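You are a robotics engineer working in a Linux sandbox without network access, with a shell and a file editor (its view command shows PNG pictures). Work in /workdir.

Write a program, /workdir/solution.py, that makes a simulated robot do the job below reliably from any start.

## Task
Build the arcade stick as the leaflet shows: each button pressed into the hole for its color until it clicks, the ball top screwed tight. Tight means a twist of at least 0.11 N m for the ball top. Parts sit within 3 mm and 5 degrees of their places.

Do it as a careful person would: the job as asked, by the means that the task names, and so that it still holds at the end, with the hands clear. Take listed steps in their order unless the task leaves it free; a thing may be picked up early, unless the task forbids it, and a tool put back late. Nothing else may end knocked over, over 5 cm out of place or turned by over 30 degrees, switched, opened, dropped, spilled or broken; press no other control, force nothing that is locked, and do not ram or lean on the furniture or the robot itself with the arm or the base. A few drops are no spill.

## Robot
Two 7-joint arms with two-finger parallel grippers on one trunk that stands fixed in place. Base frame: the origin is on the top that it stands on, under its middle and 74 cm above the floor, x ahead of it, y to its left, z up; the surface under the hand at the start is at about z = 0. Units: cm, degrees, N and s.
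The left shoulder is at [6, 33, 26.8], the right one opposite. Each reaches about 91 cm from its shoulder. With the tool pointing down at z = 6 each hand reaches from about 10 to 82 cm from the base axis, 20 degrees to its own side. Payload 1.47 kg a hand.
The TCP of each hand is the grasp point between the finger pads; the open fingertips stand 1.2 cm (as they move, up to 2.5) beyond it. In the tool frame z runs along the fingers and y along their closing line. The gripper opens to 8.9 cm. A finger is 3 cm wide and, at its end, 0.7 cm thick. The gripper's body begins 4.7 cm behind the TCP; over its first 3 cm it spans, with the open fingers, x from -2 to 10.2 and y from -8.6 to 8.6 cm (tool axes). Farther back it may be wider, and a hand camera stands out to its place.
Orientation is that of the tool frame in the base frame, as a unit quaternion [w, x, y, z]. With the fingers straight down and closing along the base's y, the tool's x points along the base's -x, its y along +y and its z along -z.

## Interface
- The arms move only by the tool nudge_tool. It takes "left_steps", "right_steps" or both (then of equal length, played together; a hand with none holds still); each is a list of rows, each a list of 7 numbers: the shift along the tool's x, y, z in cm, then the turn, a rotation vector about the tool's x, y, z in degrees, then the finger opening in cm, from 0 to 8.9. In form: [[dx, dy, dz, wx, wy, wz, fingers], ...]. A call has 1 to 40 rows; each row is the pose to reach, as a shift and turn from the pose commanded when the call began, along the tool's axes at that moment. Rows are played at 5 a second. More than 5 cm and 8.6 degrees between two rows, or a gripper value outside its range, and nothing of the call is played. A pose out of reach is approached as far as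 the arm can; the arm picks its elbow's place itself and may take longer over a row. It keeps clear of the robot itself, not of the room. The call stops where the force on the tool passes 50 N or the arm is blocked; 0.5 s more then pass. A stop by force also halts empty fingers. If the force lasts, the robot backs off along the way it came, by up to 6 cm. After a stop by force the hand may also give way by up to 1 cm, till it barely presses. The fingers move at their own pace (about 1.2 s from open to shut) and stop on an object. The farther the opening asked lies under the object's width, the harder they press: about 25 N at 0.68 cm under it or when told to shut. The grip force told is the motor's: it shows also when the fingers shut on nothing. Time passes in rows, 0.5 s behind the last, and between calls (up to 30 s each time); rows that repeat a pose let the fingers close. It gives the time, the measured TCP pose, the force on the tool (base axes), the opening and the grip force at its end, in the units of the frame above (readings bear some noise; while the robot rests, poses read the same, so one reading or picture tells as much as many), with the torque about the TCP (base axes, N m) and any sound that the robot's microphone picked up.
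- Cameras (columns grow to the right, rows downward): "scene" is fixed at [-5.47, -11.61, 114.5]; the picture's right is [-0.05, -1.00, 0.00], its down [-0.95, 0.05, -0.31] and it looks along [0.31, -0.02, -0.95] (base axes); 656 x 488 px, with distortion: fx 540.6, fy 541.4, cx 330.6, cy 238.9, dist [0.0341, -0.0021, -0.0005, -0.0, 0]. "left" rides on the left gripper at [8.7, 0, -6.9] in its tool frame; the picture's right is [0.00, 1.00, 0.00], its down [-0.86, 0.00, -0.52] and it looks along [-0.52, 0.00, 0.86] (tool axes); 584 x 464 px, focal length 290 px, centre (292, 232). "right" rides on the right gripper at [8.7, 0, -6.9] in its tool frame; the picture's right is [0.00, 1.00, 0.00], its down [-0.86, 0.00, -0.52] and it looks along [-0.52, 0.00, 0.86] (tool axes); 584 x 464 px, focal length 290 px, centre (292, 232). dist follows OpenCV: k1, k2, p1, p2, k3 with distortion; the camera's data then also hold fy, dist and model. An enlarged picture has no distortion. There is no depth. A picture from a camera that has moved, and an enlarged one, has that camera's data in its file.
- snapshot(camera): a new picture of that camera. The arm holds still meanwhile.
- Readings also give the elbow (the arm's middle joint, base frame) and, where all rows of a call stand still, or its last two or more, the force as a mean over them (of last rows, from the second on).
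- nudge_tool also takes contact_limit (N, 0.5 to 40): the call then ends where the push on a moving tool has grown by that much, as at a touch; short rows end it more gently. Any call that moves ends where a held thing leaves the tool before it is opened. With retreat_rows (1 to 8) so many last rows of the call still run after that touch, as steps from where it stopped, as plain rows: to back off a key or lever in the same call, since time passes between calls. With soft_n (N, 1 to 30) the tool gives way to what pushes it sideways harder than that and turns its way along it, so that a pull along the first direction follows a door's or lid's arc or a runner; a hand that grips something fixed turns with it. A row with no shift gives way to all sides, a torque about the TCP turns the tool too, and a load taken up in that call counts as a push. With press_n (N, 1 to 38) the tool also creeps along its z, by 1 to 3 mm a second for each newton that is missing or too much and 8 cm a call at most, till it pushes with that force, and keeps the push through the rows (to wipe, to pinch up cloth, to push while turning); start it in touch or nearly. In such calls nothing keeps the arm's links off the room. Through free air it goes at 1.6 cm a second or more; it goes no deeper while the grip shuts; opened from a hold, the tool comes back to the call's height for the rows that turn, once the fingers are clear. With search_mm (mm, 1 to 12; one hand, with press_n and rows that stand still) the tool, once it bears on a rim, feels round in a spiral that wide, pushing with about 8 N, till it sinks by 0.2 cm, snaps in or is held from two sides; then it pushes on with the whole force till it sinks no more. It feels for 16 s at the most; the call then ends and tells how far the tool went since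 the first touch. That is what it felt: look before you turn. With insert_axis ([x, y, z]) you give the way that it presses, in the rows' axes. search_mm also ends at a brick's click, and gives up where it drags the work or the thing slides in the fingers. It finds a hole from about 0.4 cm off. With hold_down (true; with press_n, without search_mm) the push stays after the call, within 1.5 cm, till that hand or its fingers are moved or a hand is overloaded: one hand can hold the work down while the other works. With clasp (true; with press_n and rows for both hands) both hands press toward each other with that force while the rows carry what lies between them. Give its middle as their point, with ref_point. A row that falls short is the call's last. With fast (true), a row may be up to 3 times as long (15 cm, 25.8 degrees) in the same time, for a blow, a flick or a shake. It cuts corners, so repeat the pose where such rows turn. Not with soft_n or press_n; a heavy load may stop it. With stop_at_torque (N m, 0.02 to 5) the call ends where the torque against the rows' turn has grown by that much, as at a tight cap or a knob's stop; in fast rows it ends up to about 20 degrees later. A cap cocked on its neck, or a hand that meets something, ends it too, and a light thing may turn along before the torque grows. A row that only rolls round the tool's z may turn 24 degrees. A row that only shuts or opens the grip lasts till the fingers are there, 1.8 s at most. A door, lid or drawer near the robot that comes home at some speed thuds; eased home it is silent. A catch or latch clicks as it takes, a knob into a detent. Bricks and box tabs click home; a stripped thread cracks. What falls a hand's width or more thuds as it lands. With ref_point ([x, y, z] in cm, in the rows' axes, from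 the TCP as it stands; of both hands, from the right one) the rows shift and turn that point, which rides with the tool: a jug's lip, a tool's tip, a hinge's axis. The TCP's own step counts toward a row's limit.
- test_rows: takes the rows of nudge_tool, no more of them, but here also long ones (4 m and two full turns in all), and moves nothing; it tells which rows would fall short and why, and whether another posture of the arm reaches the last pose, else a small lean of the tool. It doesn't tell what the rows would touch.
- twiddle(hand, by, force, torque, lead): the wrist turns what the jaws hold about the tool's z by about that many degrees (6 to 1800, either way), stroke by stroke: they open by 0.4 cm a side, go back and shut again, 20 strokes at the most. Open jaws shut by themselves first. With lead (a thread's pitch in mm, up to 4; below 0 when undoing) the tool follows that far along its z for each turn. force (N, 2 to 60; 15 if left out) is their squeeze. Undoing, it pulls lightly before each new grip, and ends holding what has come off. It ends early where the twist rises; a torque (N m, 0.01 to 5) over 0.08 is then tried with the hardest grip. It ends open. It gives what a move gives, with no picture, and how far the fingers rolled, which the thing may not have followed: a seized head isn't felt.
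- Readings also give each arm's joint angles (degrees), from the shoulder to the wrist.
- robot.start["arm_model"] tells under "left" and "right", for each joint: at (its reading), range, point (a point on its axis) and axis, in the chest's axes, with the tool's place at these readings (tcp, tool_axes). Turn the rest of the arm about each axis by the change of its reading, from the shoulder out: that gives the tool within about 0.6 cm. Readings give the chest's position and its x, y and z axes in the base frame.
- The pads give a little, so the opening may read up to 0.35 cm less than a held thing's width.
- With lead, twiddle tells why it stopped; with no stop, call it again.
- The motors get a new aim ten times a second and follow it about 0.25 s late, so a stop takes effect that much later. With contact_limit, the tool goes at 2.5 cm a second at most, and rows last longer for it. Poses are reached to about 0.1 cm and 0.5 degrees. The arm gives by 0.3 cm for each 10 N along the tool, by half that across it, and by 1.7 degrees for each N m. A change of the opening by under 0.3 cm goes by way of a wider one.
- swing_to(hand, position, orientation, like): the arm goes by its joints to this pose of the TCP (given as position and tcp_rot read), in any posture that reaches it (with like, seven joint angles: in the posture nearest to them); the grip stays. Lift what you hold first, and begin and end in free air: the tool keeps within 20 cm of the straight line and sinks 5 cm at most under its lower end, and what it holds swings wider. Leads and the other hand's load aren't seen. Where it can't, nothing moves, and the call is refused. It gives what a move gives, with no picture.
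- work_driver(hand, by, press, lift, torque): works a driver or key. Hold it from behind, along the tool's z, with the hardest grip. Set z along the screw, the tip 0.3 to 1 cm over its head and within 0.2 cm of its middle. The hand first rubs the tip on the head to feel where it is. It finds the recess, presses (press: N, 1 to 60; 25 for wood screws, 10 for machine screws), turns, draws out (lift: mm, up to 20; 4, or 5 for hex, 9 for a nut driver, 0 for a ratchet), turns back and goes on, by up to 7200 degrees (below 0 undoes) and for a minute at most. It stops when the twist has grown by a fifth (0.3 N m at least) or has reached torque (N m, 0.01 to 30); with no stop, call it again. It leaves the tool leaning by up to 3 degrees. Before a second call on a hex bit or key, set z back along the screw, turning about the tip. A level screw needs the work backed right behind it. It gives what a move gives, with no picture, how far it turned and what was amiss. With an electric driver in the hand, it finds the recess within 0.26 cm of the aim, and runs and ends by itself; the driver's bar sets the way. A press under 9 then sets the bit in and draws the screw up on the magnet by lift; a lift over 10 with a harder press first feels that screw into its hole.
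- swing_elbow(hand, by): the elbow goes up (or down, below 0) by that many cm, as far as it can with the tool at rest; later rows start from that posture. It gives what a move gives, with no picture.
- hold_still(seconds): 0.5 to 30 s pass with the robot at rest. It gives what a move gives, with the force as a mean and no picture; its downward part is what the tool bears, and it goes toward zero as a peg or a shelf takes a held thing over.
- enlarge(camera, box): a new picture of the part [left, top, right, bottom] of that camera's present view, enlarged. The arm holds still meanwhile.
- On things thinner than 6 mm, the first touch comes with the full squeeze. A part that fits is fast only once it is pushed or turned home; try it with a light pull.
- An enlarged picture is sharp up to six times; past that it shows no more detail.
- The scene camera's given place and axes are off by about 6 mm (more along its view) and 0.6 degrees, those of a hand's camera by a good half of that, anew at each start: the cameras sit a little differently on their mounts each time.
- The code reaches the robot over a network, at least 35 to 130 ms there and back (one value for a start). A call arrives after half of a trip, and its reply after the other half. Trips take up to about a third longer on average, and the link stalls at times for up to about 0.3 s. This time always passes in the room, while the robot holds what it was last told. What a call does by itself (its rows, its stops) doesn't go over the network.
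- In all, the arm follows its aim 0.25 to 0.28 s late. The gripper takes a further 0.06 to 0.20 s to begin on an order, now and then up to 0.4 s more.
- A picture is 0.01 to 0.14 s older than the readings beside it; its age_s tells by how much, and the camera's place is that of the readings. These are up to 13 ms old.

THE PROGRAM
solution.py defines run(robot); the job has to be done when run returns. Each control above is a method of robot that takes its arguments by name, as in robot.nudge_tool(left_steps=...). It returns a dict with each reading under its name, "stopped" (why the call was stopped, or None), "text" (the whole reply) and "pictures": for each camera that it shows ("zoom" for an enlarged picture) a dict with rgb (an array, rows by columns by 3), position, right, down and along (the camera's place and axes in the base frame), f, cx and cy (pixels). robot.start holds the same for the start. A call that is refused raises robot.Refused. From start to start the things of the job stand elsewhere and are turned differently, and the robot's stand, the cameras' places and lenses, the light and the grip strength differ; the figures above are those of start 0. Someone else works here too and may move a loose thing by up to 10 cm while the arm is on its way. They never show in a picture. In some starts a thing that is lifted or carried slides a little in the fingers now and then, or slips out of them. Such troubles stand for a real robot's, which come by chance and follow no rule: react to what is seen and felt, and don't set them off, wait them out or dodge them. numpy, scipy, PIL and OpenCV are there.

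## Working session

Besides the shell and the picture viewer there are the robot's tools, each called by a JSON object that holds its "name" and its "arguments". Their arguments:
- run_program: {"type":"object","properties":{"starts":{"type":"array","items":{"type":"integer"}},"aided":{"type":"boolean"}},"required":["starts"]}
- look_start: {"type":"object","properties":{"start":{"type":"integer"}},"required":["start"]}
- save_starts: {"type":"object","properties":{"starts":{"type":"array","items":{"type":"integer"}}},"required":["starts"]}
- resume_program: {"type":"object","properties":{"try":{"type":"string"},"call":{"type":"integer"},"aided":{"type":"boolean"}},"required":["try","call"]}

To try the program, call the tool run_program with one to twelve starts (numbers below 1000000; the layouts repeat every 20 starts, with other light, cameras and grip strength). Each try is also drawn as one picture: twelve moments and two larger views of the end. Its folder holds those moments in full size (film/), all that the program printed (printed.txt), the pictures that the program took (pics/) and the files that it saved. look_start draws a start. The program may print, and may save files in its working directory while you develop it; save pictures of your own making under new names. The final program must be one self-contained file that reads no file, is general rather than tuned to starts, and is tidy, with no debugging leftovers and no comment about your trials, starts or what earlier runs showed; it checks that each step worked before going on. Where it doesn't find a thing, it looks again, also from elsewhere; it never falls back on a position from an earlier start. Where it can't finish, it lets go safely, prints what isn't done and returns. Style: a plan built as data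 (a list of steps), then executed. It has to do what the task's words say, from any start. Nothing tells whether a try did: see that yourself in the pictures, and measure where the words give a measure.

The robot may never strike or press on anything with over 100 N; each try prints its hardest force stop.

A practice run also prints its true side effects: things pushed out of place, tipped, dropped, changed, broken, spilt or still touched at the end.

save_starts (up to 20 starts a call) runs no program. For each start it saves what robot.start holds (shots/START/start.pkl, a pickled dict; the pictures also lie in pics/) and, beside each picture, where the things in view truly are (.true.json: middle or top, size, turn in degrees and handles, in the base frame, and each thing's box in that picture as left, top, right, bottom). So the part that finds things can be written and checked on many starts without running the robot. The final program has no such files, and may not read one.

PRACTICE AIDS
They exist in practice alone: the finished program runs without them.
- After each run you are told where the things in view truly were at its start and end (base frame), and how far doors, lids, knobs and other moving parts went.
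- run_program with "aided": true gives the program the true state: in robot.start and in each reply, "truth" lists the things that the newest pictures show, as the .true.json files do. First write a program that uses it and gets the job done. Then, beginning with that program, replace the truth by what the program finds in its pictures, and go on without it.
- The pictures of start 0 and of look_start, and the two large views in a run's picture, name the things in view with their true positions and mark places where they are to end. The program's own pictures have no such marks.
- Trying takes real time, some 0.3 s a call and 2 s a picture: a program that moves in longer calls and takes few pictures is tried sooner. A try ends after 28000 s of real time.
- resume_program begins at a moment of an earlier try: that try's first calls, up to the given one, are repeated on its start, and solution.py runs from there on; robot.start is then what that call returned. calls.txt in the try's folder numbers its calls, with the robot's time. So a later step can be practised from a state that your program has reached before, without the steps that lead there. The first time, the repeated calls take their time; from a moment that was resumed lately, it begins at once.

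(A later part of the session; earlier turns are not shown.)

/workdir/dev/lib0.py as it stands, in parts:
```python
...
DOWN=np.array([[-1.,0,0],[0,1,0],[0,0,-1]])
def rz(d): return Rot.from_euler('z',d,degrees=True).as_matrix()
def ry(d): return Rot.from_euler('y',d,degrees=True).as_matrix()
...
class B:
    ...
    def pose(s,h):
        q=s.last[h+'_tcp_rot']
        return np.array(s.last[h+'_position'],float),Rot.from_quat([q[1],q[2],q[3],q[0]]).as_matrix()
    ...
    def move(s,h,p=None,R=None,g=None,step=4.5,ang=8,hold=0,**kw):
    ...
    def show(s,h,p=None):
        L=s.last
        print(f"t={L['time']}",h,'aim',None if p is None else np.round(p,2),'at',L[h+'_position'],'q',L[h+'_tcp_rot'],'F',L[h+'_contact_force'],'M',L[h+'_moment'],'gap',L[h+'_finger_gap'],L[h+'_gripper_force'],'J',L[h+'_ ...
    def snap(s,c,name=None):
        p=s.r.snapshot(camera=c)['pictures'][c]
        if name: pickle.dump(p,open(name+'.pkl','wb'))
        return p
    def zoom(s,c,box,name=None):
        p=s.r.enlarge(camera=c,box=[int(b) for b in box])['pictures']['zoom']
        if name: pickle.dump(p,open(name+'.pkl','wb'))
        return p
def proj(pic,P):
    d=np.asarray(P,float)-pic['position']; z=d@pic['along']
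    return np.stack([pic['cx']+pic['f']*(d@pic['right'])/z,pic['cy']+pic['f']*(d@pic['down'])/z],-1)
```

View /workdir/pics/a.png

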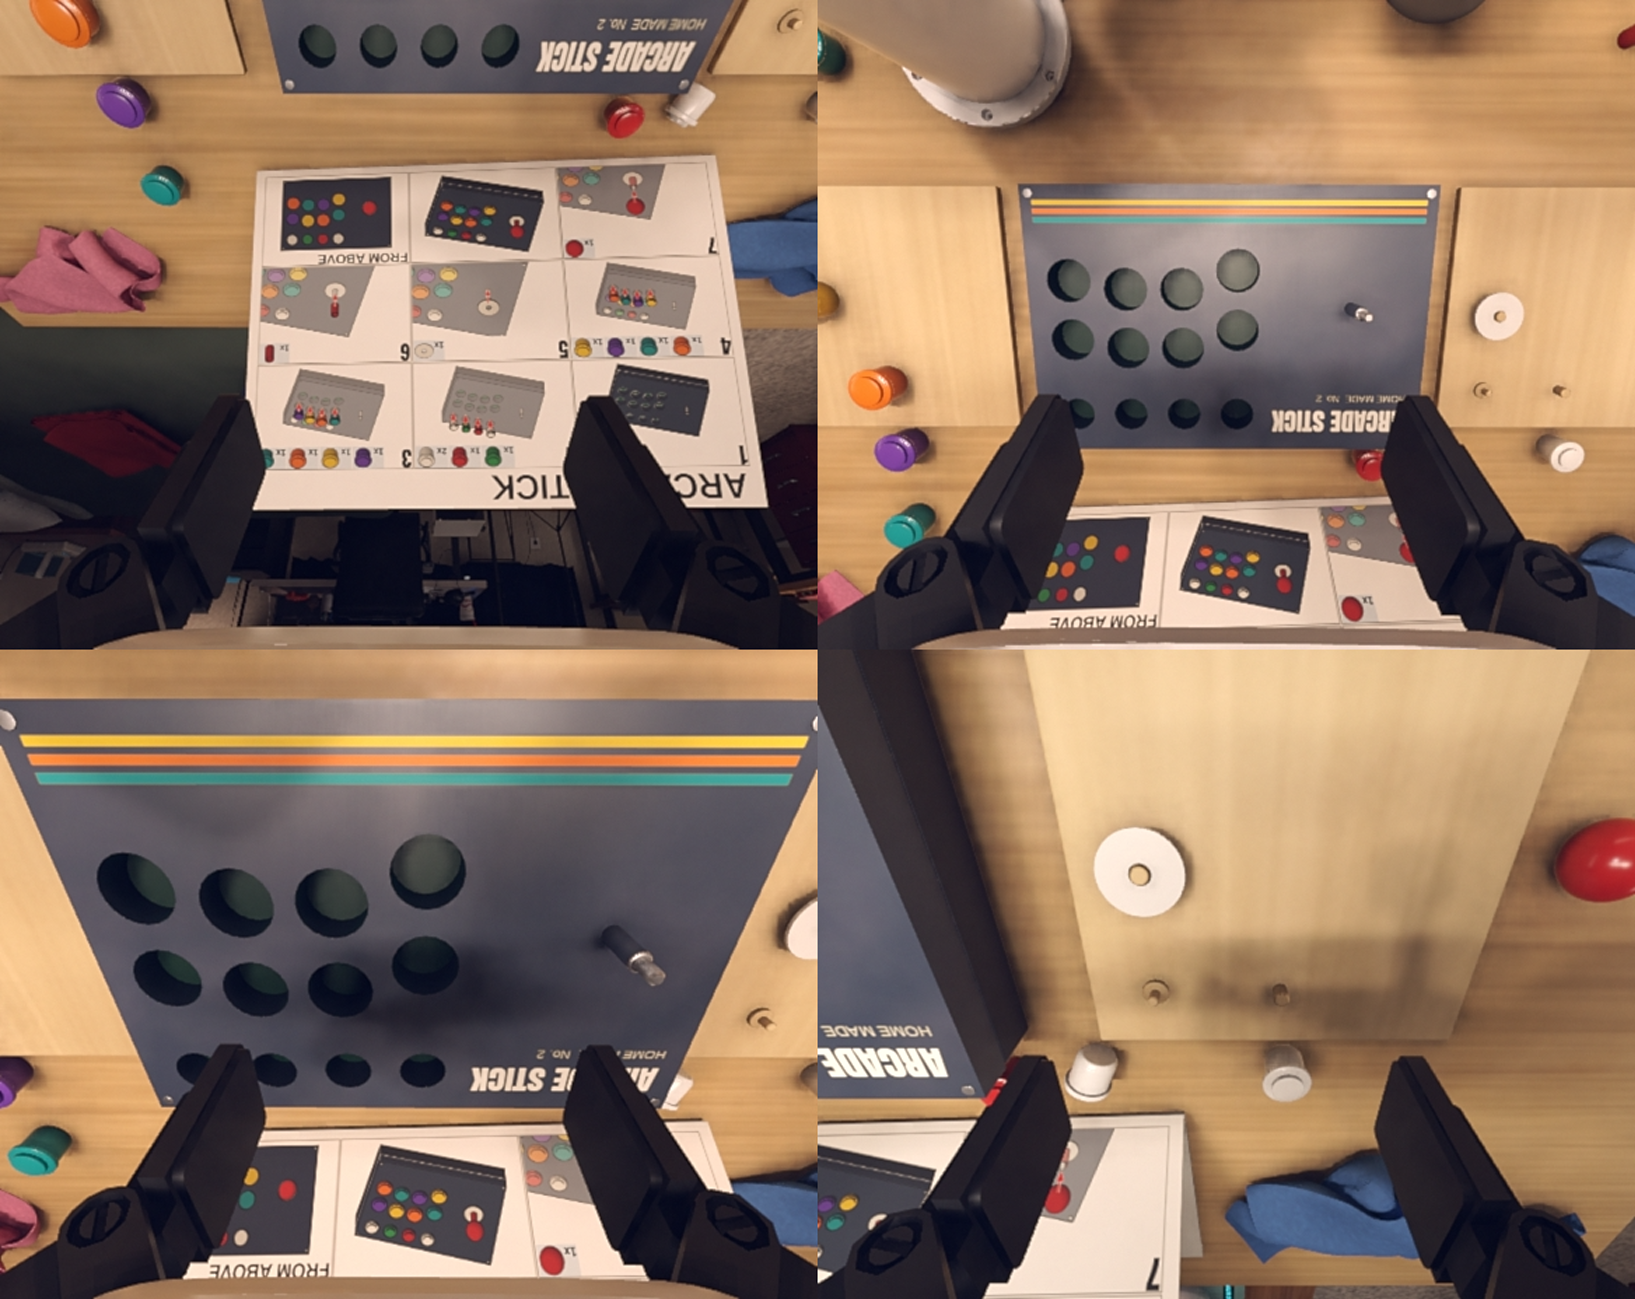

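View /workdir/runs/003_start0/film.png

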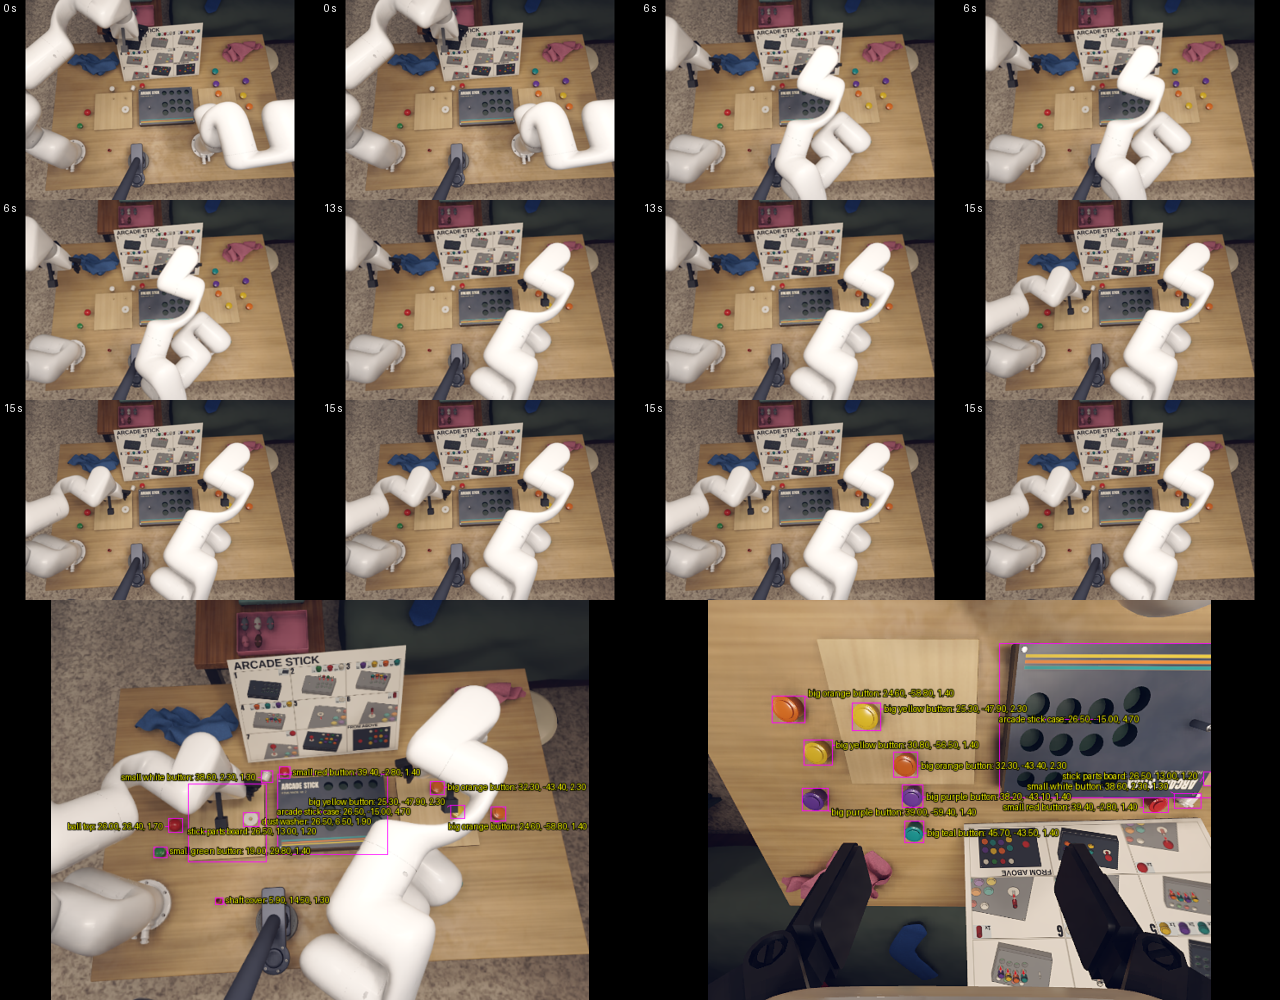

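```bash
cd /workdir; cat > dev/layouts.py <<'E'
import json,pickle,numpy as np
L={}
for s in range(20):
    T={}
    for c in ['scene','left','right']:
        for t in json.load(open(f'shots/{s}/pics/000_{c}.true.json'))['things']:
            T[(t['name'],tuple(t.get('centre',())))]=t
    L[s]=list(T.values())
pickle.dump(L,open('dev/layouts.pkl','wb'))
for s in range(20):
    case=[t for t in L[s] if 'case' in t['name']][0]['centre']
    P=[t for t in L[s] if any(k in t['name'] for k in('button','ball','cover','washer')) and 'board' not in t['name']]
    out=[]
    for t in P:
        c=np.array(t['centre'][:2]); 
        dl=np.linalg.norm(c-[6,33]); dr=np.linalg.norm(c-[6,-33]); dp=np.linalg.norm(c)
        e=np.maximum(np.abs(c-case[:2])-[9.5,14],0); dc=np.linalg.norm(e)
        dn=min(np.linalg.norm(c-u['centre'][:2]) for u in P if u is not t)
        f=[]
        if dl<20:f.append(f'L{dl:.0f}')
        if dr<20:f.append(f'R{dr:.0f}')
        if dp<15:f.append(f'P{dp:.0f}')
        if dc<5:f.append(f'C{dc:.1f}')
        if dn<5.5:f.append(f'N{dn:.1f}')
        if t['tilt']:f.append(f"T{t['tilt']}")
        if f: out.append(t['name'].replace(' button','').replace('small ','s').replace('big ','B')+str(tuple(t['centre'][:2])).replace(' ','')+','.join(f))
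    print(s,len(P),case[:2],'; '.join(out))
names={(t['name'],str(t.get('size'))) for s in L for t in L[s]}
print(names)
E
python3 dev/layouts.py
```

```text
0 15 [26.5, -15.0] shaft cover(5.9,14.5)L19; Bteal(7.1,-44.9)R12; swhite(38.6,2.3)C4.2,N5.2,T83; sred(39.4,-2.8)C3.4,N5.2; sgreen(19.0,29.8)L13
1 15 [26.5, -15.0] shaft cover(38.3,12.7)T90; ball top(12.4,1.5)P12; Borange(8.8,-24.6)R9; Byellow(36.2,-54.4)T24; Byellow(38.0,-45.9)T23; Bteal(8.4,-44.7)R12; Borange(27.8,-56.1)T83; swhite(8.4,11.2)P14; sgreen(12.8,-6.3)P14,C4.2
2 14 [31.5, 0.0] shaft cover(44.6,1.2)C3.6; Bpurple(11.7,-14.0)R20; Bteal(15.2,-39.3)R11; sred(5.5,12.2)P13
3 15 [31.5, 0.0] shaft cover(16.7,15.0)N2.3; Bteal(23.9,-37.6)R18; sred(16.3,28.6)L11; sgreen(20.8,43.8)L18; swhite(19.0,15.3)C3.3,N2.3,T83
4 12 [26.5, -15.0] Borange(20.0,-36.5)R14; Bpurple(8.3,-49.9)R17; sgreen(13.6,21.3)L14
5 15 [31.5, 0.0] shaft cover(42.3,29.9)N5.4; ball top(18.9,20.7)L18; Bteal(26.5,-41.1)T83; Byellow(10.8,-24.6)R10; sgreen(13.9,27.6)L10; swhite(47.4,28.2)N5.4
6 14 [31.5, 20.0] ball top(17.7,45.8)L17
7 13 [31.5, -20.0] shaft cover(45.0,-1.6)N4.8; Bteal(16.4,-30.2)R11; Borange(12.2,-49.2)R17; sred(44.8,-6.4)C3.8,N4.8; swhite(16.1,20.2)L16
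8 15 [31.5, 0.0] shaft cover(45.1,16.3)C4.7; Bteal(9.3,-17.6)R16; Byellow(16.1,-30.1)R11; Bteal(18.2,-42.8)R16; swhite(18.1,32.3)L12; swhite(9.2,21.8)L12
9 15 [31.5, -20.0] ball top(22.3,23.9)L19; Borange(16.8,-41.9)R14; sgreen(10.1,-5.4)P11; swhite(43.5,-1.9)C4.8
10 15 [31.5, -10.0] Bteal(11.2,-42.6)R11; Bpurple(15.7,-28.5)R11; Borange(17.2,-19.7)R17,C4.8; swhite(24.1,31.2)L18; sred(17.8,23.4)L15; sgreen(10.4,5.9)P12
11 14 [31.5, -10.0] shaft cover(23.3,34.6)L17; Borange(17.7,-40.9)R14; Bpurple(10.3,-41.6)R10; sgreen(11.7,25.9)L9
12 15 [31.5, 0.0] shaft cover(19.9,21.3)L18,N5.5,T90; ball top(16.9,33.1)L11; sgreen(14.5,22.3)L14,N5.5
13 13 [31.5, -10.0] shaft cover(17.7,19.3)L18; ball top(19.0,25.5)L15; Borange(16.7,-17.0)R19,N5.4; Bteal(24.4,-50.1)T83; sred(17.5,-1.8)C4.5; sgreen(16.2,-11.6)N5.4
14 13 [31.5, 0.0] shaft cover(45.9,12.9)C4.9; Bteal(25.3,-34.8)R19; Bteal(14.7,-39.4)R11; sgreen(17.8,23.9)L15
15 15 [31.5, -20.0] shaft cover(8.8,10.6)P14; Bteal(9.8,-52.4)R20; Borange(37.1,-60.2)T83; Bpurple(11.1,-43.2)R11; sred(9.8,-5.9)P11
16 12 [31.5, 20.0] shaft cover(42.7,36.9)C3.4; ball top(52.2,47.7)T55; sred(14.8,38.2)L10; sgreen(17.4,21.9)L16,C4.6; swhite(15.8,50.3)L20
17 14 [31.5, 0.0] shaft cover(17.8,15.8)C4.6; ball top(16.7,21.3)L16; Borange(14.2,-25.6)R11; swhite(18.0,34.0)L12
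18 15 [31.5, 20.0] shaft cover(41.4,36.2)C2.2; Borange(9.6,3.4)P10; Borange(13.2,-15.3)R19; swhite(15.7,16.3)L19; sred(15.9,36.3)L10; sgreen(44.7,44.7)T83
19 15 [31.5, 0.0] shaft cover(17.5,40.6)L14; ball top(43.9,17.2)C4.3; Byellow(17.3,-26.2)R13; Byellow(17.1,-12.1)C4.9; swhite(16.9,24.9)L14,T83; sred(18.5,34.6)L13
{('small white button', '[2.8, 2.8, 2.8]'), ('big yellow button', '[3.4, 3.4, 2.8]'), ('stick parts board', '[20.0, 20.0, 2.3]'), ('shaft cover', '[1.4, 1.3, 2.6]'), ('big button board', '[20.0, 20.0, 0.9]'), ('arcade stick case', '[28.0, 19.0, 9.3]'), ('small red button', '[2.8, 2.8, 2.8]'), ('dust washer', '[3.8, 3.6, 0.2]'), ('big orange button', '[3.4, 3.4, 2.8]'), ('big purple button', '[3.4, 3.4, 2.8]'), ('blue dish towel', 'None'), ('small green button', '[2.8, 2.8, 2.8]'), ('ball top', '[3.5, 3.5, 3.3]'), ('leaflet', '[42.0, 19.3, 26.5]'), ('big teal button', '[3.4, 3.4, 2.8]')}
```

```bash
cd /workdir; cat dev/lib0.py > solution.py; cat >> solution.py <<'E'
def quat(R):
    q=Rot.from_matrix(R).as_quat(); return [float(q[3]),*map(float,q[:3])]
def run(robot):
    import time
    b=B(robot)
    b.move('left',[35,35,35],DOWN)
    b.move('right',[35,-50,25],DOWN)
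    first=True
    for yaw in range(-180,180,45):
      for P in ([10.3,-41.6,3],):
        R=rz(yaw)@DOWN
        p0,R0=b.pose('right')
        rows=[]
        for p in (np.array(P)+[0,0,12],np.array(P)):
            rows.append([*map(float,R0.T@(p-p0)),*map(float,Rot.from_matrix(R0.T@R).as_rotvec(degrees=True)),5.0])
        t=time.time()
        r=robot.test_rows(right_steps=rows)
        print(yaw,P,round(time.time()-t,2),r['text'] , [k for k in r if k not in robot.start])
    for yaw in range(-180,180,45):
        try:
            r=robot.swing_to(hand='right',position=[10.3,-41.6,8],orientation=quat(rz(yaw)@DOWN))
            b.last=r; b.show('right')
            b.snap('scene')
            r=robot.swing_to(hand='right',position=[25,-50,22],orientation=quat(rz(yaw)@DOWN))
        except robot.Refused as e:
            print(yaw,'refused',e)
E
```

```text
(no output)
```

{"name": "run_program", "arguments": {"starts": [11]}}

```text
start 11: the program ran to its end; ended at 6 s after 18 calls; force stops 0; side effects: none; picture: runs/004_start11/film.png
truly, at the start (base frame, cm): arcade stick case middle [31.5, -10.0, 4.7], turned -90.0 degrees; dust washer middle [31.5, 13.1, 1.9], turned -90.0 degrees; shaft cover middle [23.3, 34.6, 1.3], turned -61.0 degrees; ball top middle [43.1, 10.3, 1.7], turned -157.0 degrees; big teal button middle [46.7, -50.6, 1.4], turned 141.0 degrees; big orange button middle [17.7, -40.9, 1.4], turned -175.0 degrees; big yellow button middle [47.4, -41.5, 1.4], turned -25.0 degrees; big purple button middle [10.3, -41.6, 1.4], turned 55.0 degrees; big purple button middle [37.4, -35.7, 2.3], turned -128.0 degrees; big teal button middle [43.7, -35.4, 1.4], turned -147.0 degrees; big orange button middle [25.2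, -52.0, 1.4], turned 119.0 degrees; small white button middle [15.1, -0.3, 1.4], turned -33.0 degrees; small red button middle [15.8, 5.5, 1.4], turned 159.0 degrees; small green button middle [11.7, 25.9, 1.4], turned 135.0 degrees; small white button middle [15.8, 11.1, 1.4], turned 178.0 degrees; stick parts board middle [31.4, 19.6, 1.2], turned -90.0 degrees
truly, at the end (base frame, cm): arcade stick case middle [31.5, -10.0, 4.7], turned -90.0 degrees; dust washer middle [31.5, 13.1, 1.9], turned -90.0 degrees; shaft cover middle [23.3, 34.6, 1.3], turned -61.0 degrees; ball top middle [43.1, 10.3, 1.7], turned -157.0 degrees; big teal button middle [46.7, -50.6, 1.4], turned 141.0 degrees; big orange button middle [17.7, -40.9, 1.4], turned -175.0 degrees; big yellow button middle [47.4, -41.5, 1.4], turned -25.0 degrees; big purple button middle [10.3, -41.6, 1.4], turned 55.0 degrees; big purple button middle [37.4, -35.7, 2.3], turned -128.0 degrees; big teal button middle [43.7, -35.4, 1.4], turned -147.0 degrees; big orange button middle [25.2, -52.0, 1.4], turned 119.0 degrees; small white button middle [15.1, -0.3, 1.4], turned -33.0 degrees; small red button middle [15.8, 5.5, 1.4], turned 159.0 degrees; small green button middle [11.7, 25.9, 1.4], turned 135.0 degrees; small white button middle [15.8, 11.1, 1.4], turned 178.0 degrees; big button board middle [31.5, -38.0, 0.5], turned -90.0 degrees
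 at [34.95, -50.4, 25.14] q [0.0, 0.0, 1.0, 0.002] F [0.1, 0.7, 0.2] M [0.01, 0.02, 0.03] gap 8.9 0.0 J [-60.6, -29.7, 25.1, 138.1, 13.1, 69.9, 137.0] stop None {"right joints allow a turn about the tool's z of": [100.0, -360.0]}
-180 [10.3, -41.6, 3] 0.59 right hand would fall short: row 1, 2 (row 1: the arm would meet the robot's body; short by 12.5 cm and 80.0 degrees; no clear posture reaches the last pose from here) ['right hand would fall short']
-135 [10.3, -41.6, 3] 0.57 right hand would fall short: row 1, 2 (row 1: the arm would meet the robot's body; short by 14.4 cm and 70.0 degrees; no clear posture reaches the last pose from here) ['right hand would fall short']
-90 [10.3, -41.6, 3] 0.43 right hand would fall short: row 1, 2 (row 1: the arm would meet the robot's body; short by 11.8 cm and 38.0 degrees; no clear posture reaches the last pose from here) ['right hand would fall short']
-45 [10.3, -41.6, 3] 0.37 right hand would fall short: row 1, 2 (row 1: the arm would meet the robot's body; short by 10.0 cm and 16.0 degrees; no clear posture reaches the last pose from here) ['right hand would fall short']
0 [10.3, -41.6, 3] 0.39 right hand would fall short: row 1, 2 (row 1: the arm would meet the robot's body; short by 4.7 cm and 0.0 degrees; no clear posture reaches the last pose from here) ['right hand would fall short']
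45 [10.3, -41.6, 3] 0.36 right hand would fall short: row 1, 2 (row 1: the arm would meet the robot's body; short by 6.5 cm and 11.0 degrees; no clear posture reaches the last pose from here) ['right hand would fall short']
90 [10.3, -41.6, 3] 1.22 right hand would fall short: row 1, 2 (row 1: the arm would meet the robot's body; short by 3.8 cm and 12.0 degrees; no clear posture reaches the last pose from here; it does with the tool turned by [21.0, 21.0, 0.0] degrees about the base axes) ['right hand would fall short']
135 [10.3, -41.6, 3] 0.48 right hand would fall short: row 1, 2 (row 1: the arm would meet the robot's body; short by 4.9 cm and 24.0 degrees; no clear posture reaches the last pose from here) ['right hand would fall short']
-180 refused it found no way there; nothing moved
-135 refused it found no way there; nothing moved
-90 refused it found no way there; nothing moved
-45 refused it found no way there; nothing moved
0 refused it found no way there; nothing moved
45 refused it found no way there; nothing moved
90 refused it found no way there; nothing moved
135 refused it found no way there; nothing moved
```

```bash
cd /workdir; cat >> dev/lib0.py <<'E'
def quat(R):
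    q=Rot.from_matrix(R).as_quat(); return [float(q[3]),*map(float,q[:3])]
CAMP=np.array([8.7,0,-6.9]); CAMA=np.array([-.5162,0,.8564])
def view_pose(target,dist,yaw,tilt):
    R=rz(yaw)@ry(tilt)@DOWN
    return np.array(target,float)-R@(CAMP+CAMA*dist),R
def zoom_at(b,h,pic,P,half,name=None):
    u,v=proj(pic,P); return b.zoom(h,[u-half*584/464,v-half,u+half*584/464,v+half],name)
E
cat dev/lib0.py > solution.py; cat >> solution.py <<'E'
def run(robot):
    b=B(robot)
    print(robot.start['truth'])
    b.move('left',[35,45,30],DOWN)
    data=[]
    for yaw,tilt,dist in [(0,31,30),(0,0,28),(45,20,28),(90,20,28),(135,20,32),(90,0,24),(20,-10,26)]:
        p,R=view_pose([31.5,0,5.5],dist,yaw,tilt)
        b.move('right',p,R,hold=2)
        r=robot.snapshot(camera='right')
        data.append(r)
    print(r['truth'])
    pickle.dump(data,open('case.pkl','wb'))
    # the gripper seen from the side
    b.move('right',[30,-5,22],rz(0)@DOWN)
    p,R=view_pose([30,-5,27],32,-90,-59)
    b.move('left',p,R,hold=2)
    data=[]
    data.append(robot.snapshot(camera='left'))
    b.move('right',[30,-5,22],rz(90)@DOWN)
    for g in (8.9,5.0,3.3,1.3,0):
        b.move('right',g=g,hold=6)
        data.append(robot.snapshot(camera='left'))
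        pic=data[-1]['pictures']['left']
        zoom_at(b,'left',pic,[30,-5,23],50,f'fing{g}')
        data.append(robot.snapshot(camera='right'))
    pickle.dump(data,open('grip.pkl','wb'))
    b.move('right',[35,-30,30],rz(0)@DOWN,g=8.9)
    p,R=view_pose([31.5,8,7],25,-90,-35)
    b.move('left',p,R,hold=2)
    pic=b.snap('left','side')
    zoom_at(b,'left',pic,[30.5,8.3,7.5],40,'shaft')
    b.move('left',[35,35,25],DOWN)
    p,R=view_pose([41,28,1.4],26,-60,-30)
    b.move('left',p,R,hold=2)
    pic=b.snap('left','side2')
    zoom_at(b,'left',pic,[42.3,29.9,1.3],39,'cover')
    zoom_at(b,'left',pic,[47.4,28.2,1.4],39,'white')
    zoom_at(b,'left',pic,[38,21.5,1.4],39,'peg')
    zoom_at(b,'left',pic,[31.5,21.5,1.4],39,'washer')
E
```

```text
(no output)
```

{"name": "run_program", "arguments": {"starts": [5], "aided": true}}

```text
start 5: the program ran to its end; ended at 47 s after 50 calls; force stops 0; side effects: none; picture: runs/005_start5/film.png
truly, at the start (base frame, cm): arcade stick case middle [31.5, 0.0, 4.7], turned -90.0 degrees; dust washer middle [31.5, 21.5, 1.9], turned -90.0 degrees; shaft cover middle [42.3, 29.9, 1.3], turned 142.0 degrees; ball top middle [18.9, 20.7, 1.7], turned -171.0 degrees; big teal button middle [26.5, -41.1, 1.6], turned 6.0 degrees; big orange button middle [16.3, -6.1, 1.4], turned 106.0 degrees; big yellow button middle [44.0, -41.0, 1.4], turned -17.0 degrees; big purple button middle [36.2, -46.7, 1.4], turned -90.0 degrees; big yellow button middle [10.8, -24.6, 1.4], turned 3.0 degrees; big purple button middle [51.9, -27.3, 1.4], turned 75.0 degrees; big teal button middle [45.0, -30.7, 1.4], turned -156.0 degrees; big orange button middle [35.5, -36.8, 2.3], turned -113.0 degrees; small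 white button middle [35.4, 43.4, 1.4], turned -84.0 degrees; small red button middle [11.9, 10.5, 1.4], turned 30.0 degrees; small green button middle [13.9, 27.6, 1.4], turned -112.0 degrees; small white button middle [47.4, 28.2, 1.4], turned 22.0 degrees
truly, at the end (base frame, cm): arcade stick case middle [31.5, 0.0, 4.7], turned -90.0 degrees; dust washer middle [31.5, 21.5, 1.9], turned -90.0 degrees; shaft cover middle [42.3, 29.9, 1.3], turned 142.0 degrees; ball top middle [18.9, 20.7, 1.7], turned -171.0 degrees; big teal button middle [26.5, -41.1, 1.6], turned 6.0 degrees; big orange button middle [16.3, -6.1, 1.4], turned 106.0 degrees; big yellow button middle [44.0, -41.0, 1.4], turned -17.0 degrees; big purple button middle [36.2, -46.7, 1.4], turned -90.0 degrees; big yellow button middle [10.8, -24.6, 1.4], turned 3.0 degrees; big purple button middle [51.9, -27.3, 1.4], turned 75.0 degrees; big teal button middle [45.0, -30.7, 1.4], turned -156.0 degrees; big orange button middle [35.5, -36.8, 2.3], turned -113.0 degrees; small white button middle [35.4, 43.4, 1.4], turned -84.0 degrees; small red button middle [11.9, 10.5, 1.4], turned 30.0 degrees; small green button middle [13.9, 27.6, 1.4], turned -112.0 degrees; small white button middle [47.4, 28.2, 1.4], turned 22.0 degrees
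he tool's z of": [360.0, -20.0]}
t=32.2 right aim [30.05 -5.06 21.96] at [30.05, -5.06, 21.95] q [0.0, -0.705, 0.709, -0.001] F [0.2, -0.3, 0.3] M [-0.01, 0.05, 0.02] gap 3.28 0.1 J [-21.0, 99.8, 127.8, 129.0, -72.4, 125.3, -159.4] stop None {'left_mean force': [0.11, -0.22, 0.1], 'right_mean force': [0.09, 0.0, 0.01], "right joints allow a turn about the tool's z of": [360.0, -20.0]}
t=35.0 right aim [30.05 -5.06 21.95] at [30.05, -5.06, 21.95] q [0.0, -0.705, 0.709, -0.001] F [-0.2, -0.5, 0.1] M [-0.02, 0.02, -0.01] gap 1.29 0.1 J [-21.0, 99.8, 127.8, 129.0, -72.4, 125.3, -159.4] stop None {'left_mean force': [0.03, 0.11, 0.0], 'right_mean force': [-0.12, -0.1, 0.08], "right joints allow a turn about the tool's z of": [360.0, -20.0]}
t=37.7 right aim [30.05 -5.06 21.95] at [30.05, -5.06, 21.95] q [0.0, -0.705, 0.709, -0.001] F [-1.1, -0.4, 0.5] M [0.02, 0.03, -0.03] gap 0.02 22.3 J [-21.0, 99.8, 127.8, 129.0, -72.4, 125.3, -159.4] stop None {'left_mean force': [-0.14, 0.06, 0.02], 'right_mean force': [0.07, -0.04, -0.18], "right joints allow a turn about the tool's z of": [360.0, -20.0]}
t=41.0 right aim [ 35 -30  30] at [34.92, -29.94, 29.95] q [0.003, 0.001, 1.0, 0.001] F [0.5, -0.2, 1.0] M [0.02, -0.01, 0.03] gap 8.83 0.0 J [-62.5, 95.6, 143.0, 129.2, -55.0, 132.5, -102.0] stop None {"right joints allow a turn about the tool's z of": [340.0, -90.0]}
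t=41.9 left aim [31.5  19.77 16.47] at [31.66, 25.47, 30.64] q [0.253, 0.451, 0.817, -0.255] F [-0.4, -0.2, 0.9] M [0.0, 0.0, 0.03] gap 8.9 0.0 J [84.3, -116.0, -43.4, 152.1, -48.1, 93.0, -175.4] stop None {'left hand out of reach, approached as far as the arm can': 'row 1 (row 1: joint 2, 7 at its end (1 is at the shoulder); short by 3.7 cm and 7.0 degrees)', "left joints allow a turn about the tool's z of": [0.0, -360.0]}
t=44.5 left aim [35 35 25] at [34.98, 35.05, 25.09] q [-0.001, 0.0, 1.0, 0.004] F [-0.2, -0.9, 0.3] M [0.04, 0.0, -0.01] gap 8.9 0.0 J [78.3, -76.0, -49.0, 140.1, -49.0, 103.3, -131.6] stop None {"left joints allow a turn about the tool's z of": [70.0, -360.0]}
t=46.3 left aim [35.11 38.19 12.35] at [35.04, 36.95, 16.99] q [0.149, 0.319, 0.932, -0.084] F [0.4, -0.3, -0.3] M [0.04, -0.03, -0.01] gap 8.9 0.0 J [66.2, -115.8, -61.0, 156.7, -71.4, 105.4, -175.5] stop None {'left hand out of reach, approached as far as the arm can': 'row 6 (row 6: joint 2, 7 at its end (1 is at the shoulder); short by 0.4 cm and 2.0 degrees)', "left joints allow a turn about the tool's z of": [0.0, -360.0]}
```

```bash
cd /workdir; head -c 700 runs/005_start5/printed.txt; echo; grep '^t=' runs/005_start5/printed.txt | cut -c1-260 | head -12; cat > dev/mos.py <<'E'
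import sys,cv2,numpy as np,pickle
def mosaic(ims,cols,out='pics/a.png',scale=1.0):
    h=max(i.shape[0] for i in ims); w=max(i.shape[1] for i in ims)
    ims=[np.pad(i,((0,h-i.shape[0]),(0,w-i.shape[1]),(0,0))) for i in ims]
    while len(ims)%cols: ims.append(np.zeros_like(ims[0]))
    m=np.vstack([np.hstack(ims[i:i+cols]) for i in range(0,len(ims),cols)])
    if scale!=1: m=cv2.resize(m,None,fx=scale,fy=scale,interpolation=cv2.INTER_AREA if scale<1 else cv2.INTER_CUBIC)
    cv2.imwrite(out,m[...,::-1])
if __name__=='__main__':
    cols=int(sys.argv[1]); sc=float(sys.argv[2])
    mosaic([pickle.load(open(f,'rb'))['rgb'] if f.endswith('pkl') else cv2.imread(f)[...,::-1] for f in sys.argv[3:]],cols,scale=sc)
E
cd runs/005_start5; python3 - <<'E'
import sys,pickle
sys.path.insert(0,'../../dev')
from mos import *
g=pickle.load(open('grip.pkl','rb'))
ims=[list(r['pictures'].values())[0]['rgb'] for r in g]
L=lambda n:pickle.load(open(n+'.pkl','rb'))['rgb']
mosaic([ims[0],ims[1],ims[5],ims[6],L('fing3.3'),L('fing0'),L('shaft'),L('cover'),L('white'),L('peg'),L('washer'),L('side2')],4,'../../pics/a.png',0.8)
E
```

```text
[{'name': 'arcade stick case', 'centre': [31.5, 0.0, 4.7], 'size': [28.0, 19.0, 9.3], 'yaw': -90.0, 'tilt': 0, 'foot_top_z': [0.0, 9.3]}, {'name': 'dust washer', 'centre': [31.5, 21.5, 1.9], 'size': [3.8, 3.6, 0.2], 'yaw': -90.0, 'tilt': 0, 'foot_top_z': [1.8, 2.0]}, {'name': 'shaft cover', 'centre': [42.3, 29.9, 1.3], 'size': [1.4, 1.3, 2.6], 'yaw': 142.0, 'tilt': 0, 'foot_top_z': [0.0, 2.6]}, {'name': 'ball top', 'centre': [18.9, 20.7, 1.7], 'size': [3.5, 3.5, 3.3], 'yaw': -171.0, 'tilt': 0, 'foot_top_z': [0.0, 3.3]}, {'name': 'big teal button', 'centre': [26.5, -41.1, 1.6], 'size': [3.4, 3.4, 2.8], 'yaw': 6.0, 'tilt': 83, 'foot_top_z': [-0.6, 3.7]}, {'name':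 'big orange button', 'centre':
t=2.1 left aim [35 45 30] at [34.92, 45.02, 29.92] q [-0.001, 0.0, 1.0, -0.001] F [0.3, -0.2, 1.2] M [0.0, -0.01, 0.01] gap 8.9 0.0 J [46.3, -54.7, -44.8, 132.0, -35.0, 92.6, -165.3] stop None {"left joints allow a turn about the tool's z of": [50.0, -360.0]}
t=4.0 right aim [35.36  0.   25.1 ] at [35.35, 0.08, 25.06] q [-0.266, -0.001, 0.964, 0.001] F [0.6, -0.8, 0.0] M [0.0, 0.0, 0.0] gap 8.86 0.0 J [29.7, 13.2, 9.4, 97.5, 16.9, 94.0, -143.4] stop None {'left_mean force': [-0.04, 0.02, 0.25], 'right_mean force': 
t=5.9 right aim [25.75  0.   22.58] at [25.69, 0.01, 22.69] q [-0.003, 0.001, 1.0, -0.002] F [0.3, -0.2, 0.9] M [-0.01, -0.03, 0.01] gap 8.86 0.1 J [38.0, -16.9, 19.4, 133.4, 6.5, 63.1, -126.3] stop None {'left_mean force': [-0.27, 0.04, -0.16], 'right_mean fo
t=8.4 right aim [31.81  0.31 23.52] at [31.88, 0.19, 23.49] q [-0.158, -0.378, 0.91, -0.066] F [-0.9, -0.7, 0.5] M [0.04, 0.0, 0.0] gap 8.86 0.0 J [37.2, 6.9, 14.5, 105.9, 0.5, 87.0, -173.3] stop None {'left_mean force': [-0.03, 0.07, -0.11], 'right_mean force
t=10.9 right aim [31.5   0.43 23.52] at [31.5, 0.45, 23.55] q [-0.126, -0.695, 0.697, -0.123] F [-0.6, 0.4, -0.2] M [0.05, 0.01, 0.0] gap 8.86 0.0 J [-13.0, 50.8, 99.0, 105.0, -48.2, 107.4, -175.4] stop None {'left_mean force': [0.04, 0.05, 0.1], 'right_mean f
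t=12.6 right aim [31.74 -0.24 27.44] at [31.61, 0.09, 25.29] q [0.098, 0.811, -0.559, 0.142] F [-0.3, 0.9, 0.2] M [0.0, -0.03, -0.03] gap 8.86 0.1 J [11.7, 98.0, 135.0, 104.1, -84.9, 155.3, -175.4] stop None {'right hand out of reach, approached as far as the 
t=14.5 right aim [31.5  -3.69 19.15] at [31.44, -3.67, 19.19] q [-0.003, -0.707, 0.707, -0.002] F [-0.5, 0.2, -0.8] M [-0.02, 0.02, 0.02] gap 8.86 0.1 J [-14.2, 110.5, 129.7, 127.9, -82.4, 133.7, -160.6] stop None {'left_mean force': [-0.09, -0.05, -0.02], 'ri
t=17.4 right aim [24.62 -2.5  19.81] at [24.68, -2.52, 19.82] q [0.088, -0.173, 0.981, 0.015] F [-1.0, 0.2, 0.3] M [-0.02, 0.0, -0.03] gap 8.86 0.1 J [-23.8, 90.3, 122.4, 141.1, -74.7, 111.6, -82.0] stop None {'left_mean force': [0.07, -0.03, 0.19], 'right_mea
t=18.7 right aim [30 -5 22] at [30.01, -4.98, 21.95] q [-0.004, -0.001, 1.0, 0.003] F [0.9, 0.9, 0.0] M [0.0, -0.02, 0.04] gap 8.86 0.0 J [-28.5, 90.2, 122.9, 129.9, -67.3, 114.3, -73.7] stop None {"right joints allow a turn about the tool's z of": [290.0, -11
t=21.3 left aim [30.   16.6  30.86] at [31.67, 25.54, 30.85] q [0.254, 0.448, 0.819, -0.253] F [-0.5, 0.1, 0.3] M [-0.01, -0.01, -0.01] gap 8.9 0.1 J [84.3, -115.8, -42.9, 151.9, -48.0, 93.0, -175.0] stop None {'left hand out of reach, approached as far as the
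t=24.5 right aim [30 -5 22] at [30.05, -5.06, 21.96] q [0.0, -0.706, 0.708, -0.001] F [0.3, -0.3, 0.6] M [0.0, 0.03, -0.02] gap 8.86 0.1 J [-21.0, 99.8, 127.8, 129.0, -72.4, 125.3, -159.6] stop None {"right joints allow a turn about the tool's z of": [360.0, -
t=26.5 right aim [30.05 -5.06 21.96] at [30.05, -5.06, 21.96] q [0.0, -0.705, 0.709, -0.001] F [-0.6, 0.6, -0.4] M [0.0, 0.01, -0.01] gap 8.86 0.1 J [-21.0, 99.8, 127.8, 129.0, -72.4, 125.3, -159.4] stop None {'left_mean force': [-0.06, -0.11, 0.11], 'right_me
```

View /workdir/pics/a.png

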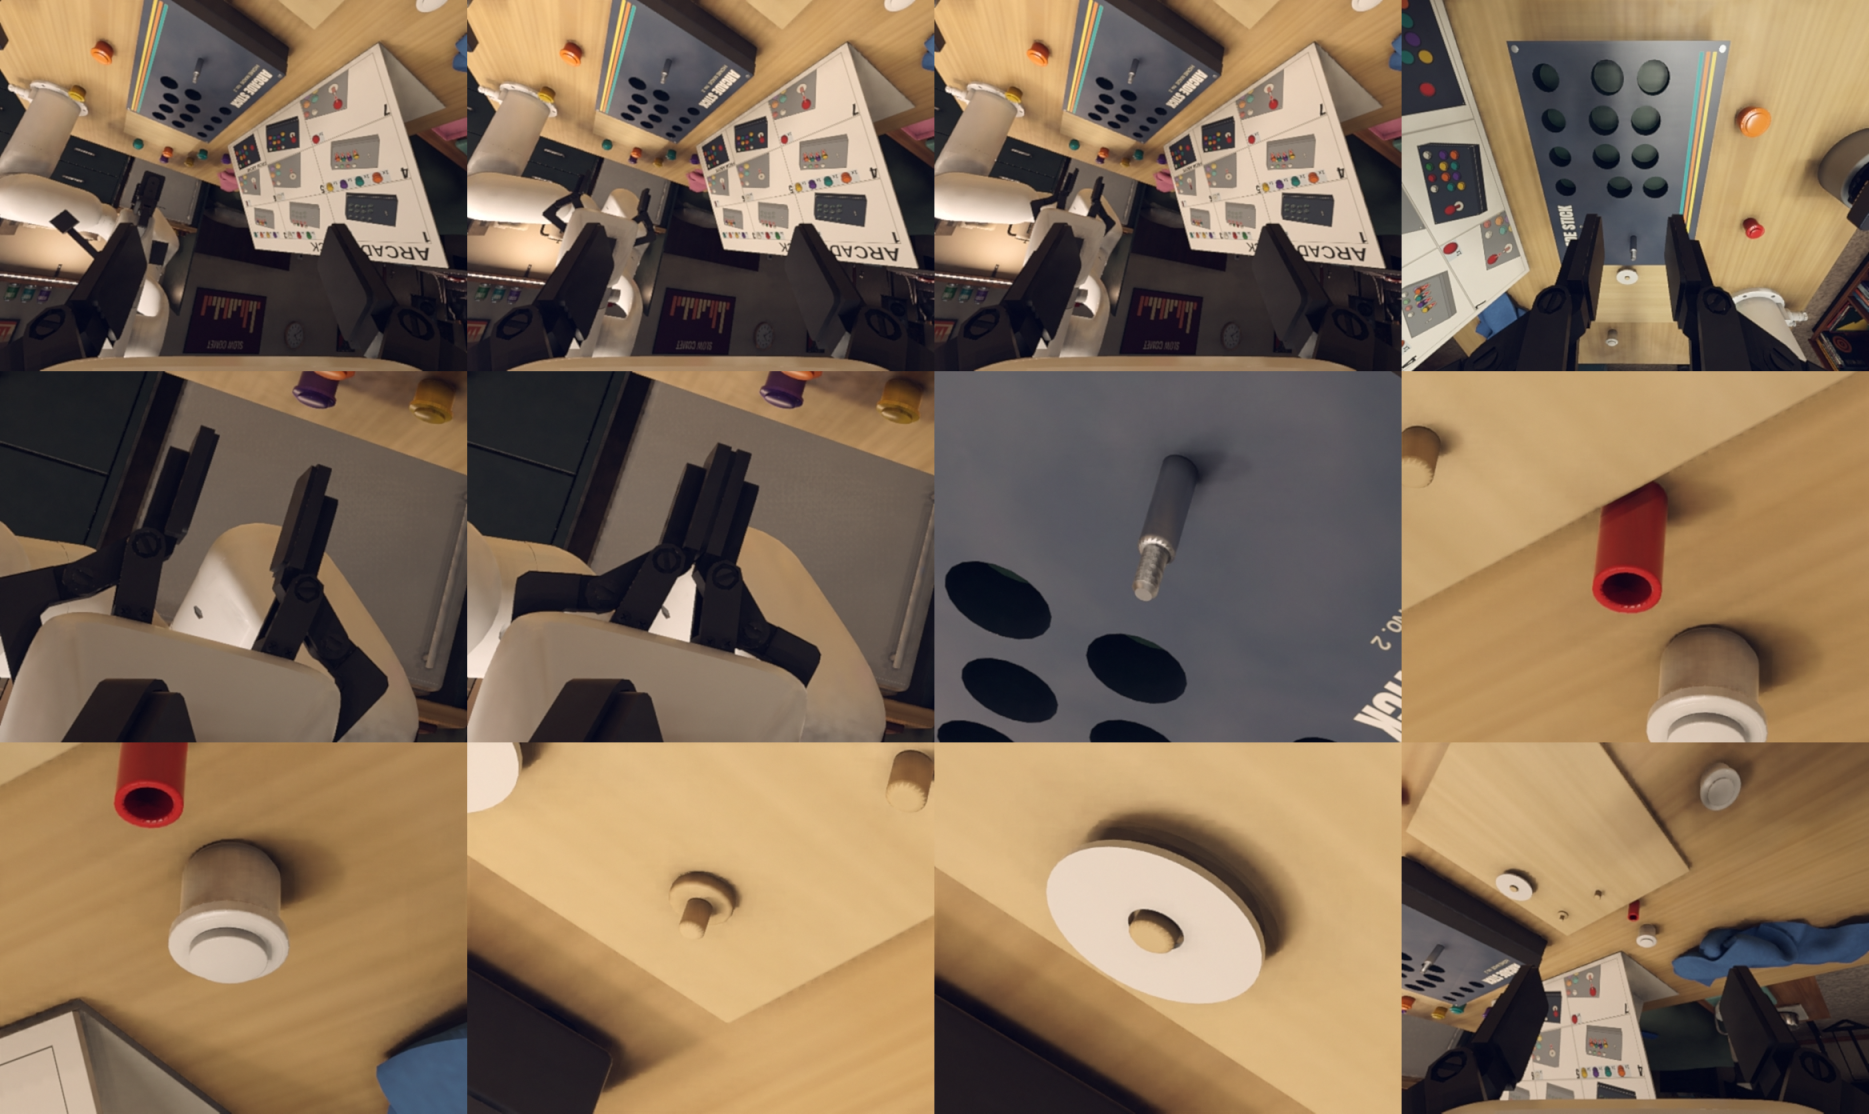

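```bash
cd /workdir; cat > dev/fitcase.py <<'E'
import sys,pickle,numpy as np,cv2
sys.path.insert(0,'dev')
from lib0 import *
from mos import *
from scipy.optimize import least_squares
from scipy.ndimage import map_coordinates,gaussian_filter
D=pickle.load(open('runs/005_start5/case.pkl','rb'))
pics=[r['pictures']['right'] for r in D]
def ortho(p,z,x0,x1,y0,y1,res=0.05):
    X,Y=np.meshgrid(np.arange(x1,x0,-res),np.arange(y1,y0,-res),indexing='ij')
    uv=proj(p,np.stack([X,Y,np.full_like(X,z)],-1)).astype(np.float32)
    return cv2.remap(p['rgb'],uv[...,0],uv[...,1],cv2.INTER_LINEAR)
for r in D:
    q=r['right_tcp_rot']; R=Rot.from_quat([q[1],q[2],q[3],q[0]]).as_matrix(); p=r['pictures']['right']
    print(np.round(R.T@(p['position']-r['right_position']),3),np.round(R.T@p['along'],4),np.round(R.T@p['right'],4), q)
mosaic([ortho(p,5.5,20,43,-16,16) for p in pics[:6]],3)
E
python3 dev/fitcase.py
```

```text
Traceback (most recent call last):
  File "/workdir/dev/fitcase.py", line 14, in <module>
    q=r['right_tcp_rot']; R=Rot.from_quat([q[1],q[2],q[3],q[0]]).as_matrix(); p=r['pictures']['right']
      ~^^^^^^^^^^^^^^^^^
KeyError: 'right_tcp_rot'
```

View /workdir/pics/a.png

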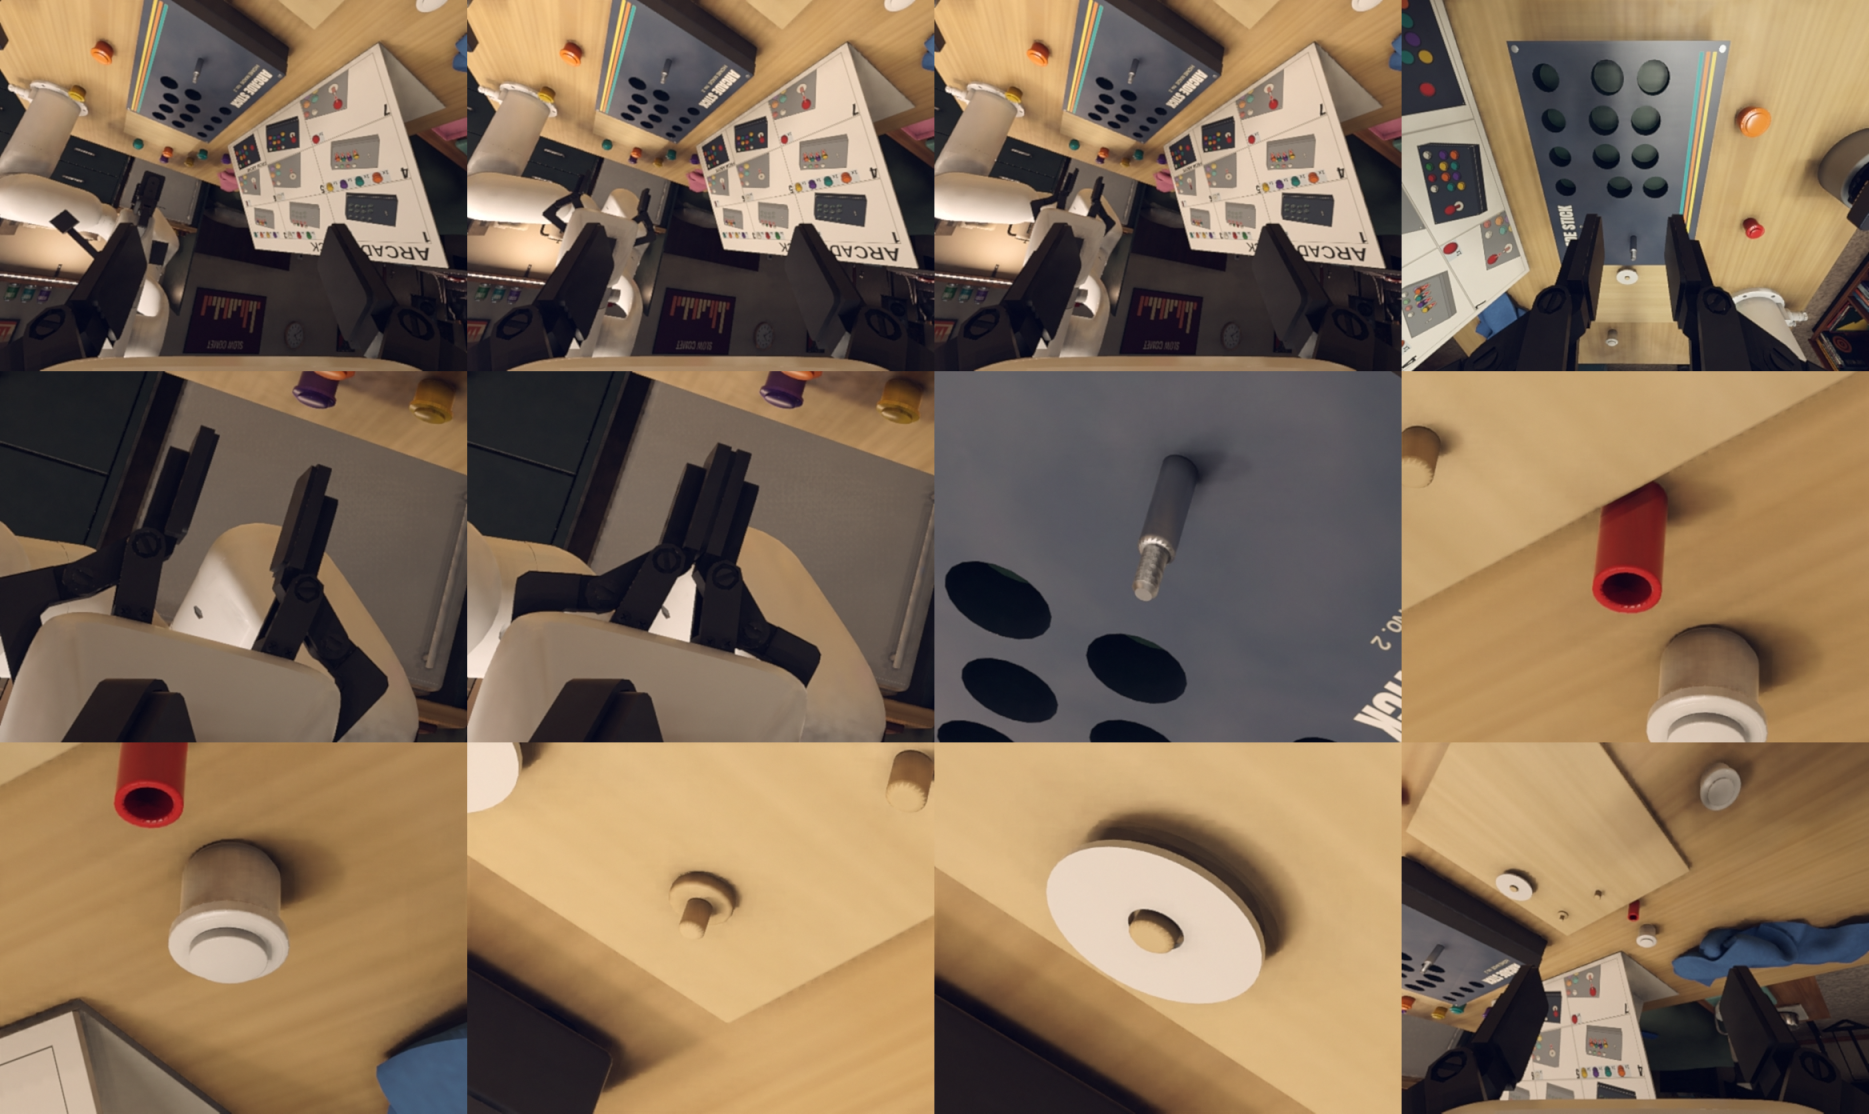

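```bash
cd /workdir; python3 - <<'E'
s=open('dev/fitcase.py').read()
a=s.index('for r in D:'); b=s.index('mosaic([')
s=s[:a]+"print(D[0].keys(),D[0]['text'])\n"+s[b:]
open('dev/fitcase.py','w').write(s)
E
python3 dev/fitcase.py
```

```text
dict_keys(['stopped', 'text', 'taken', 'truth', 'pictures']) taken
```

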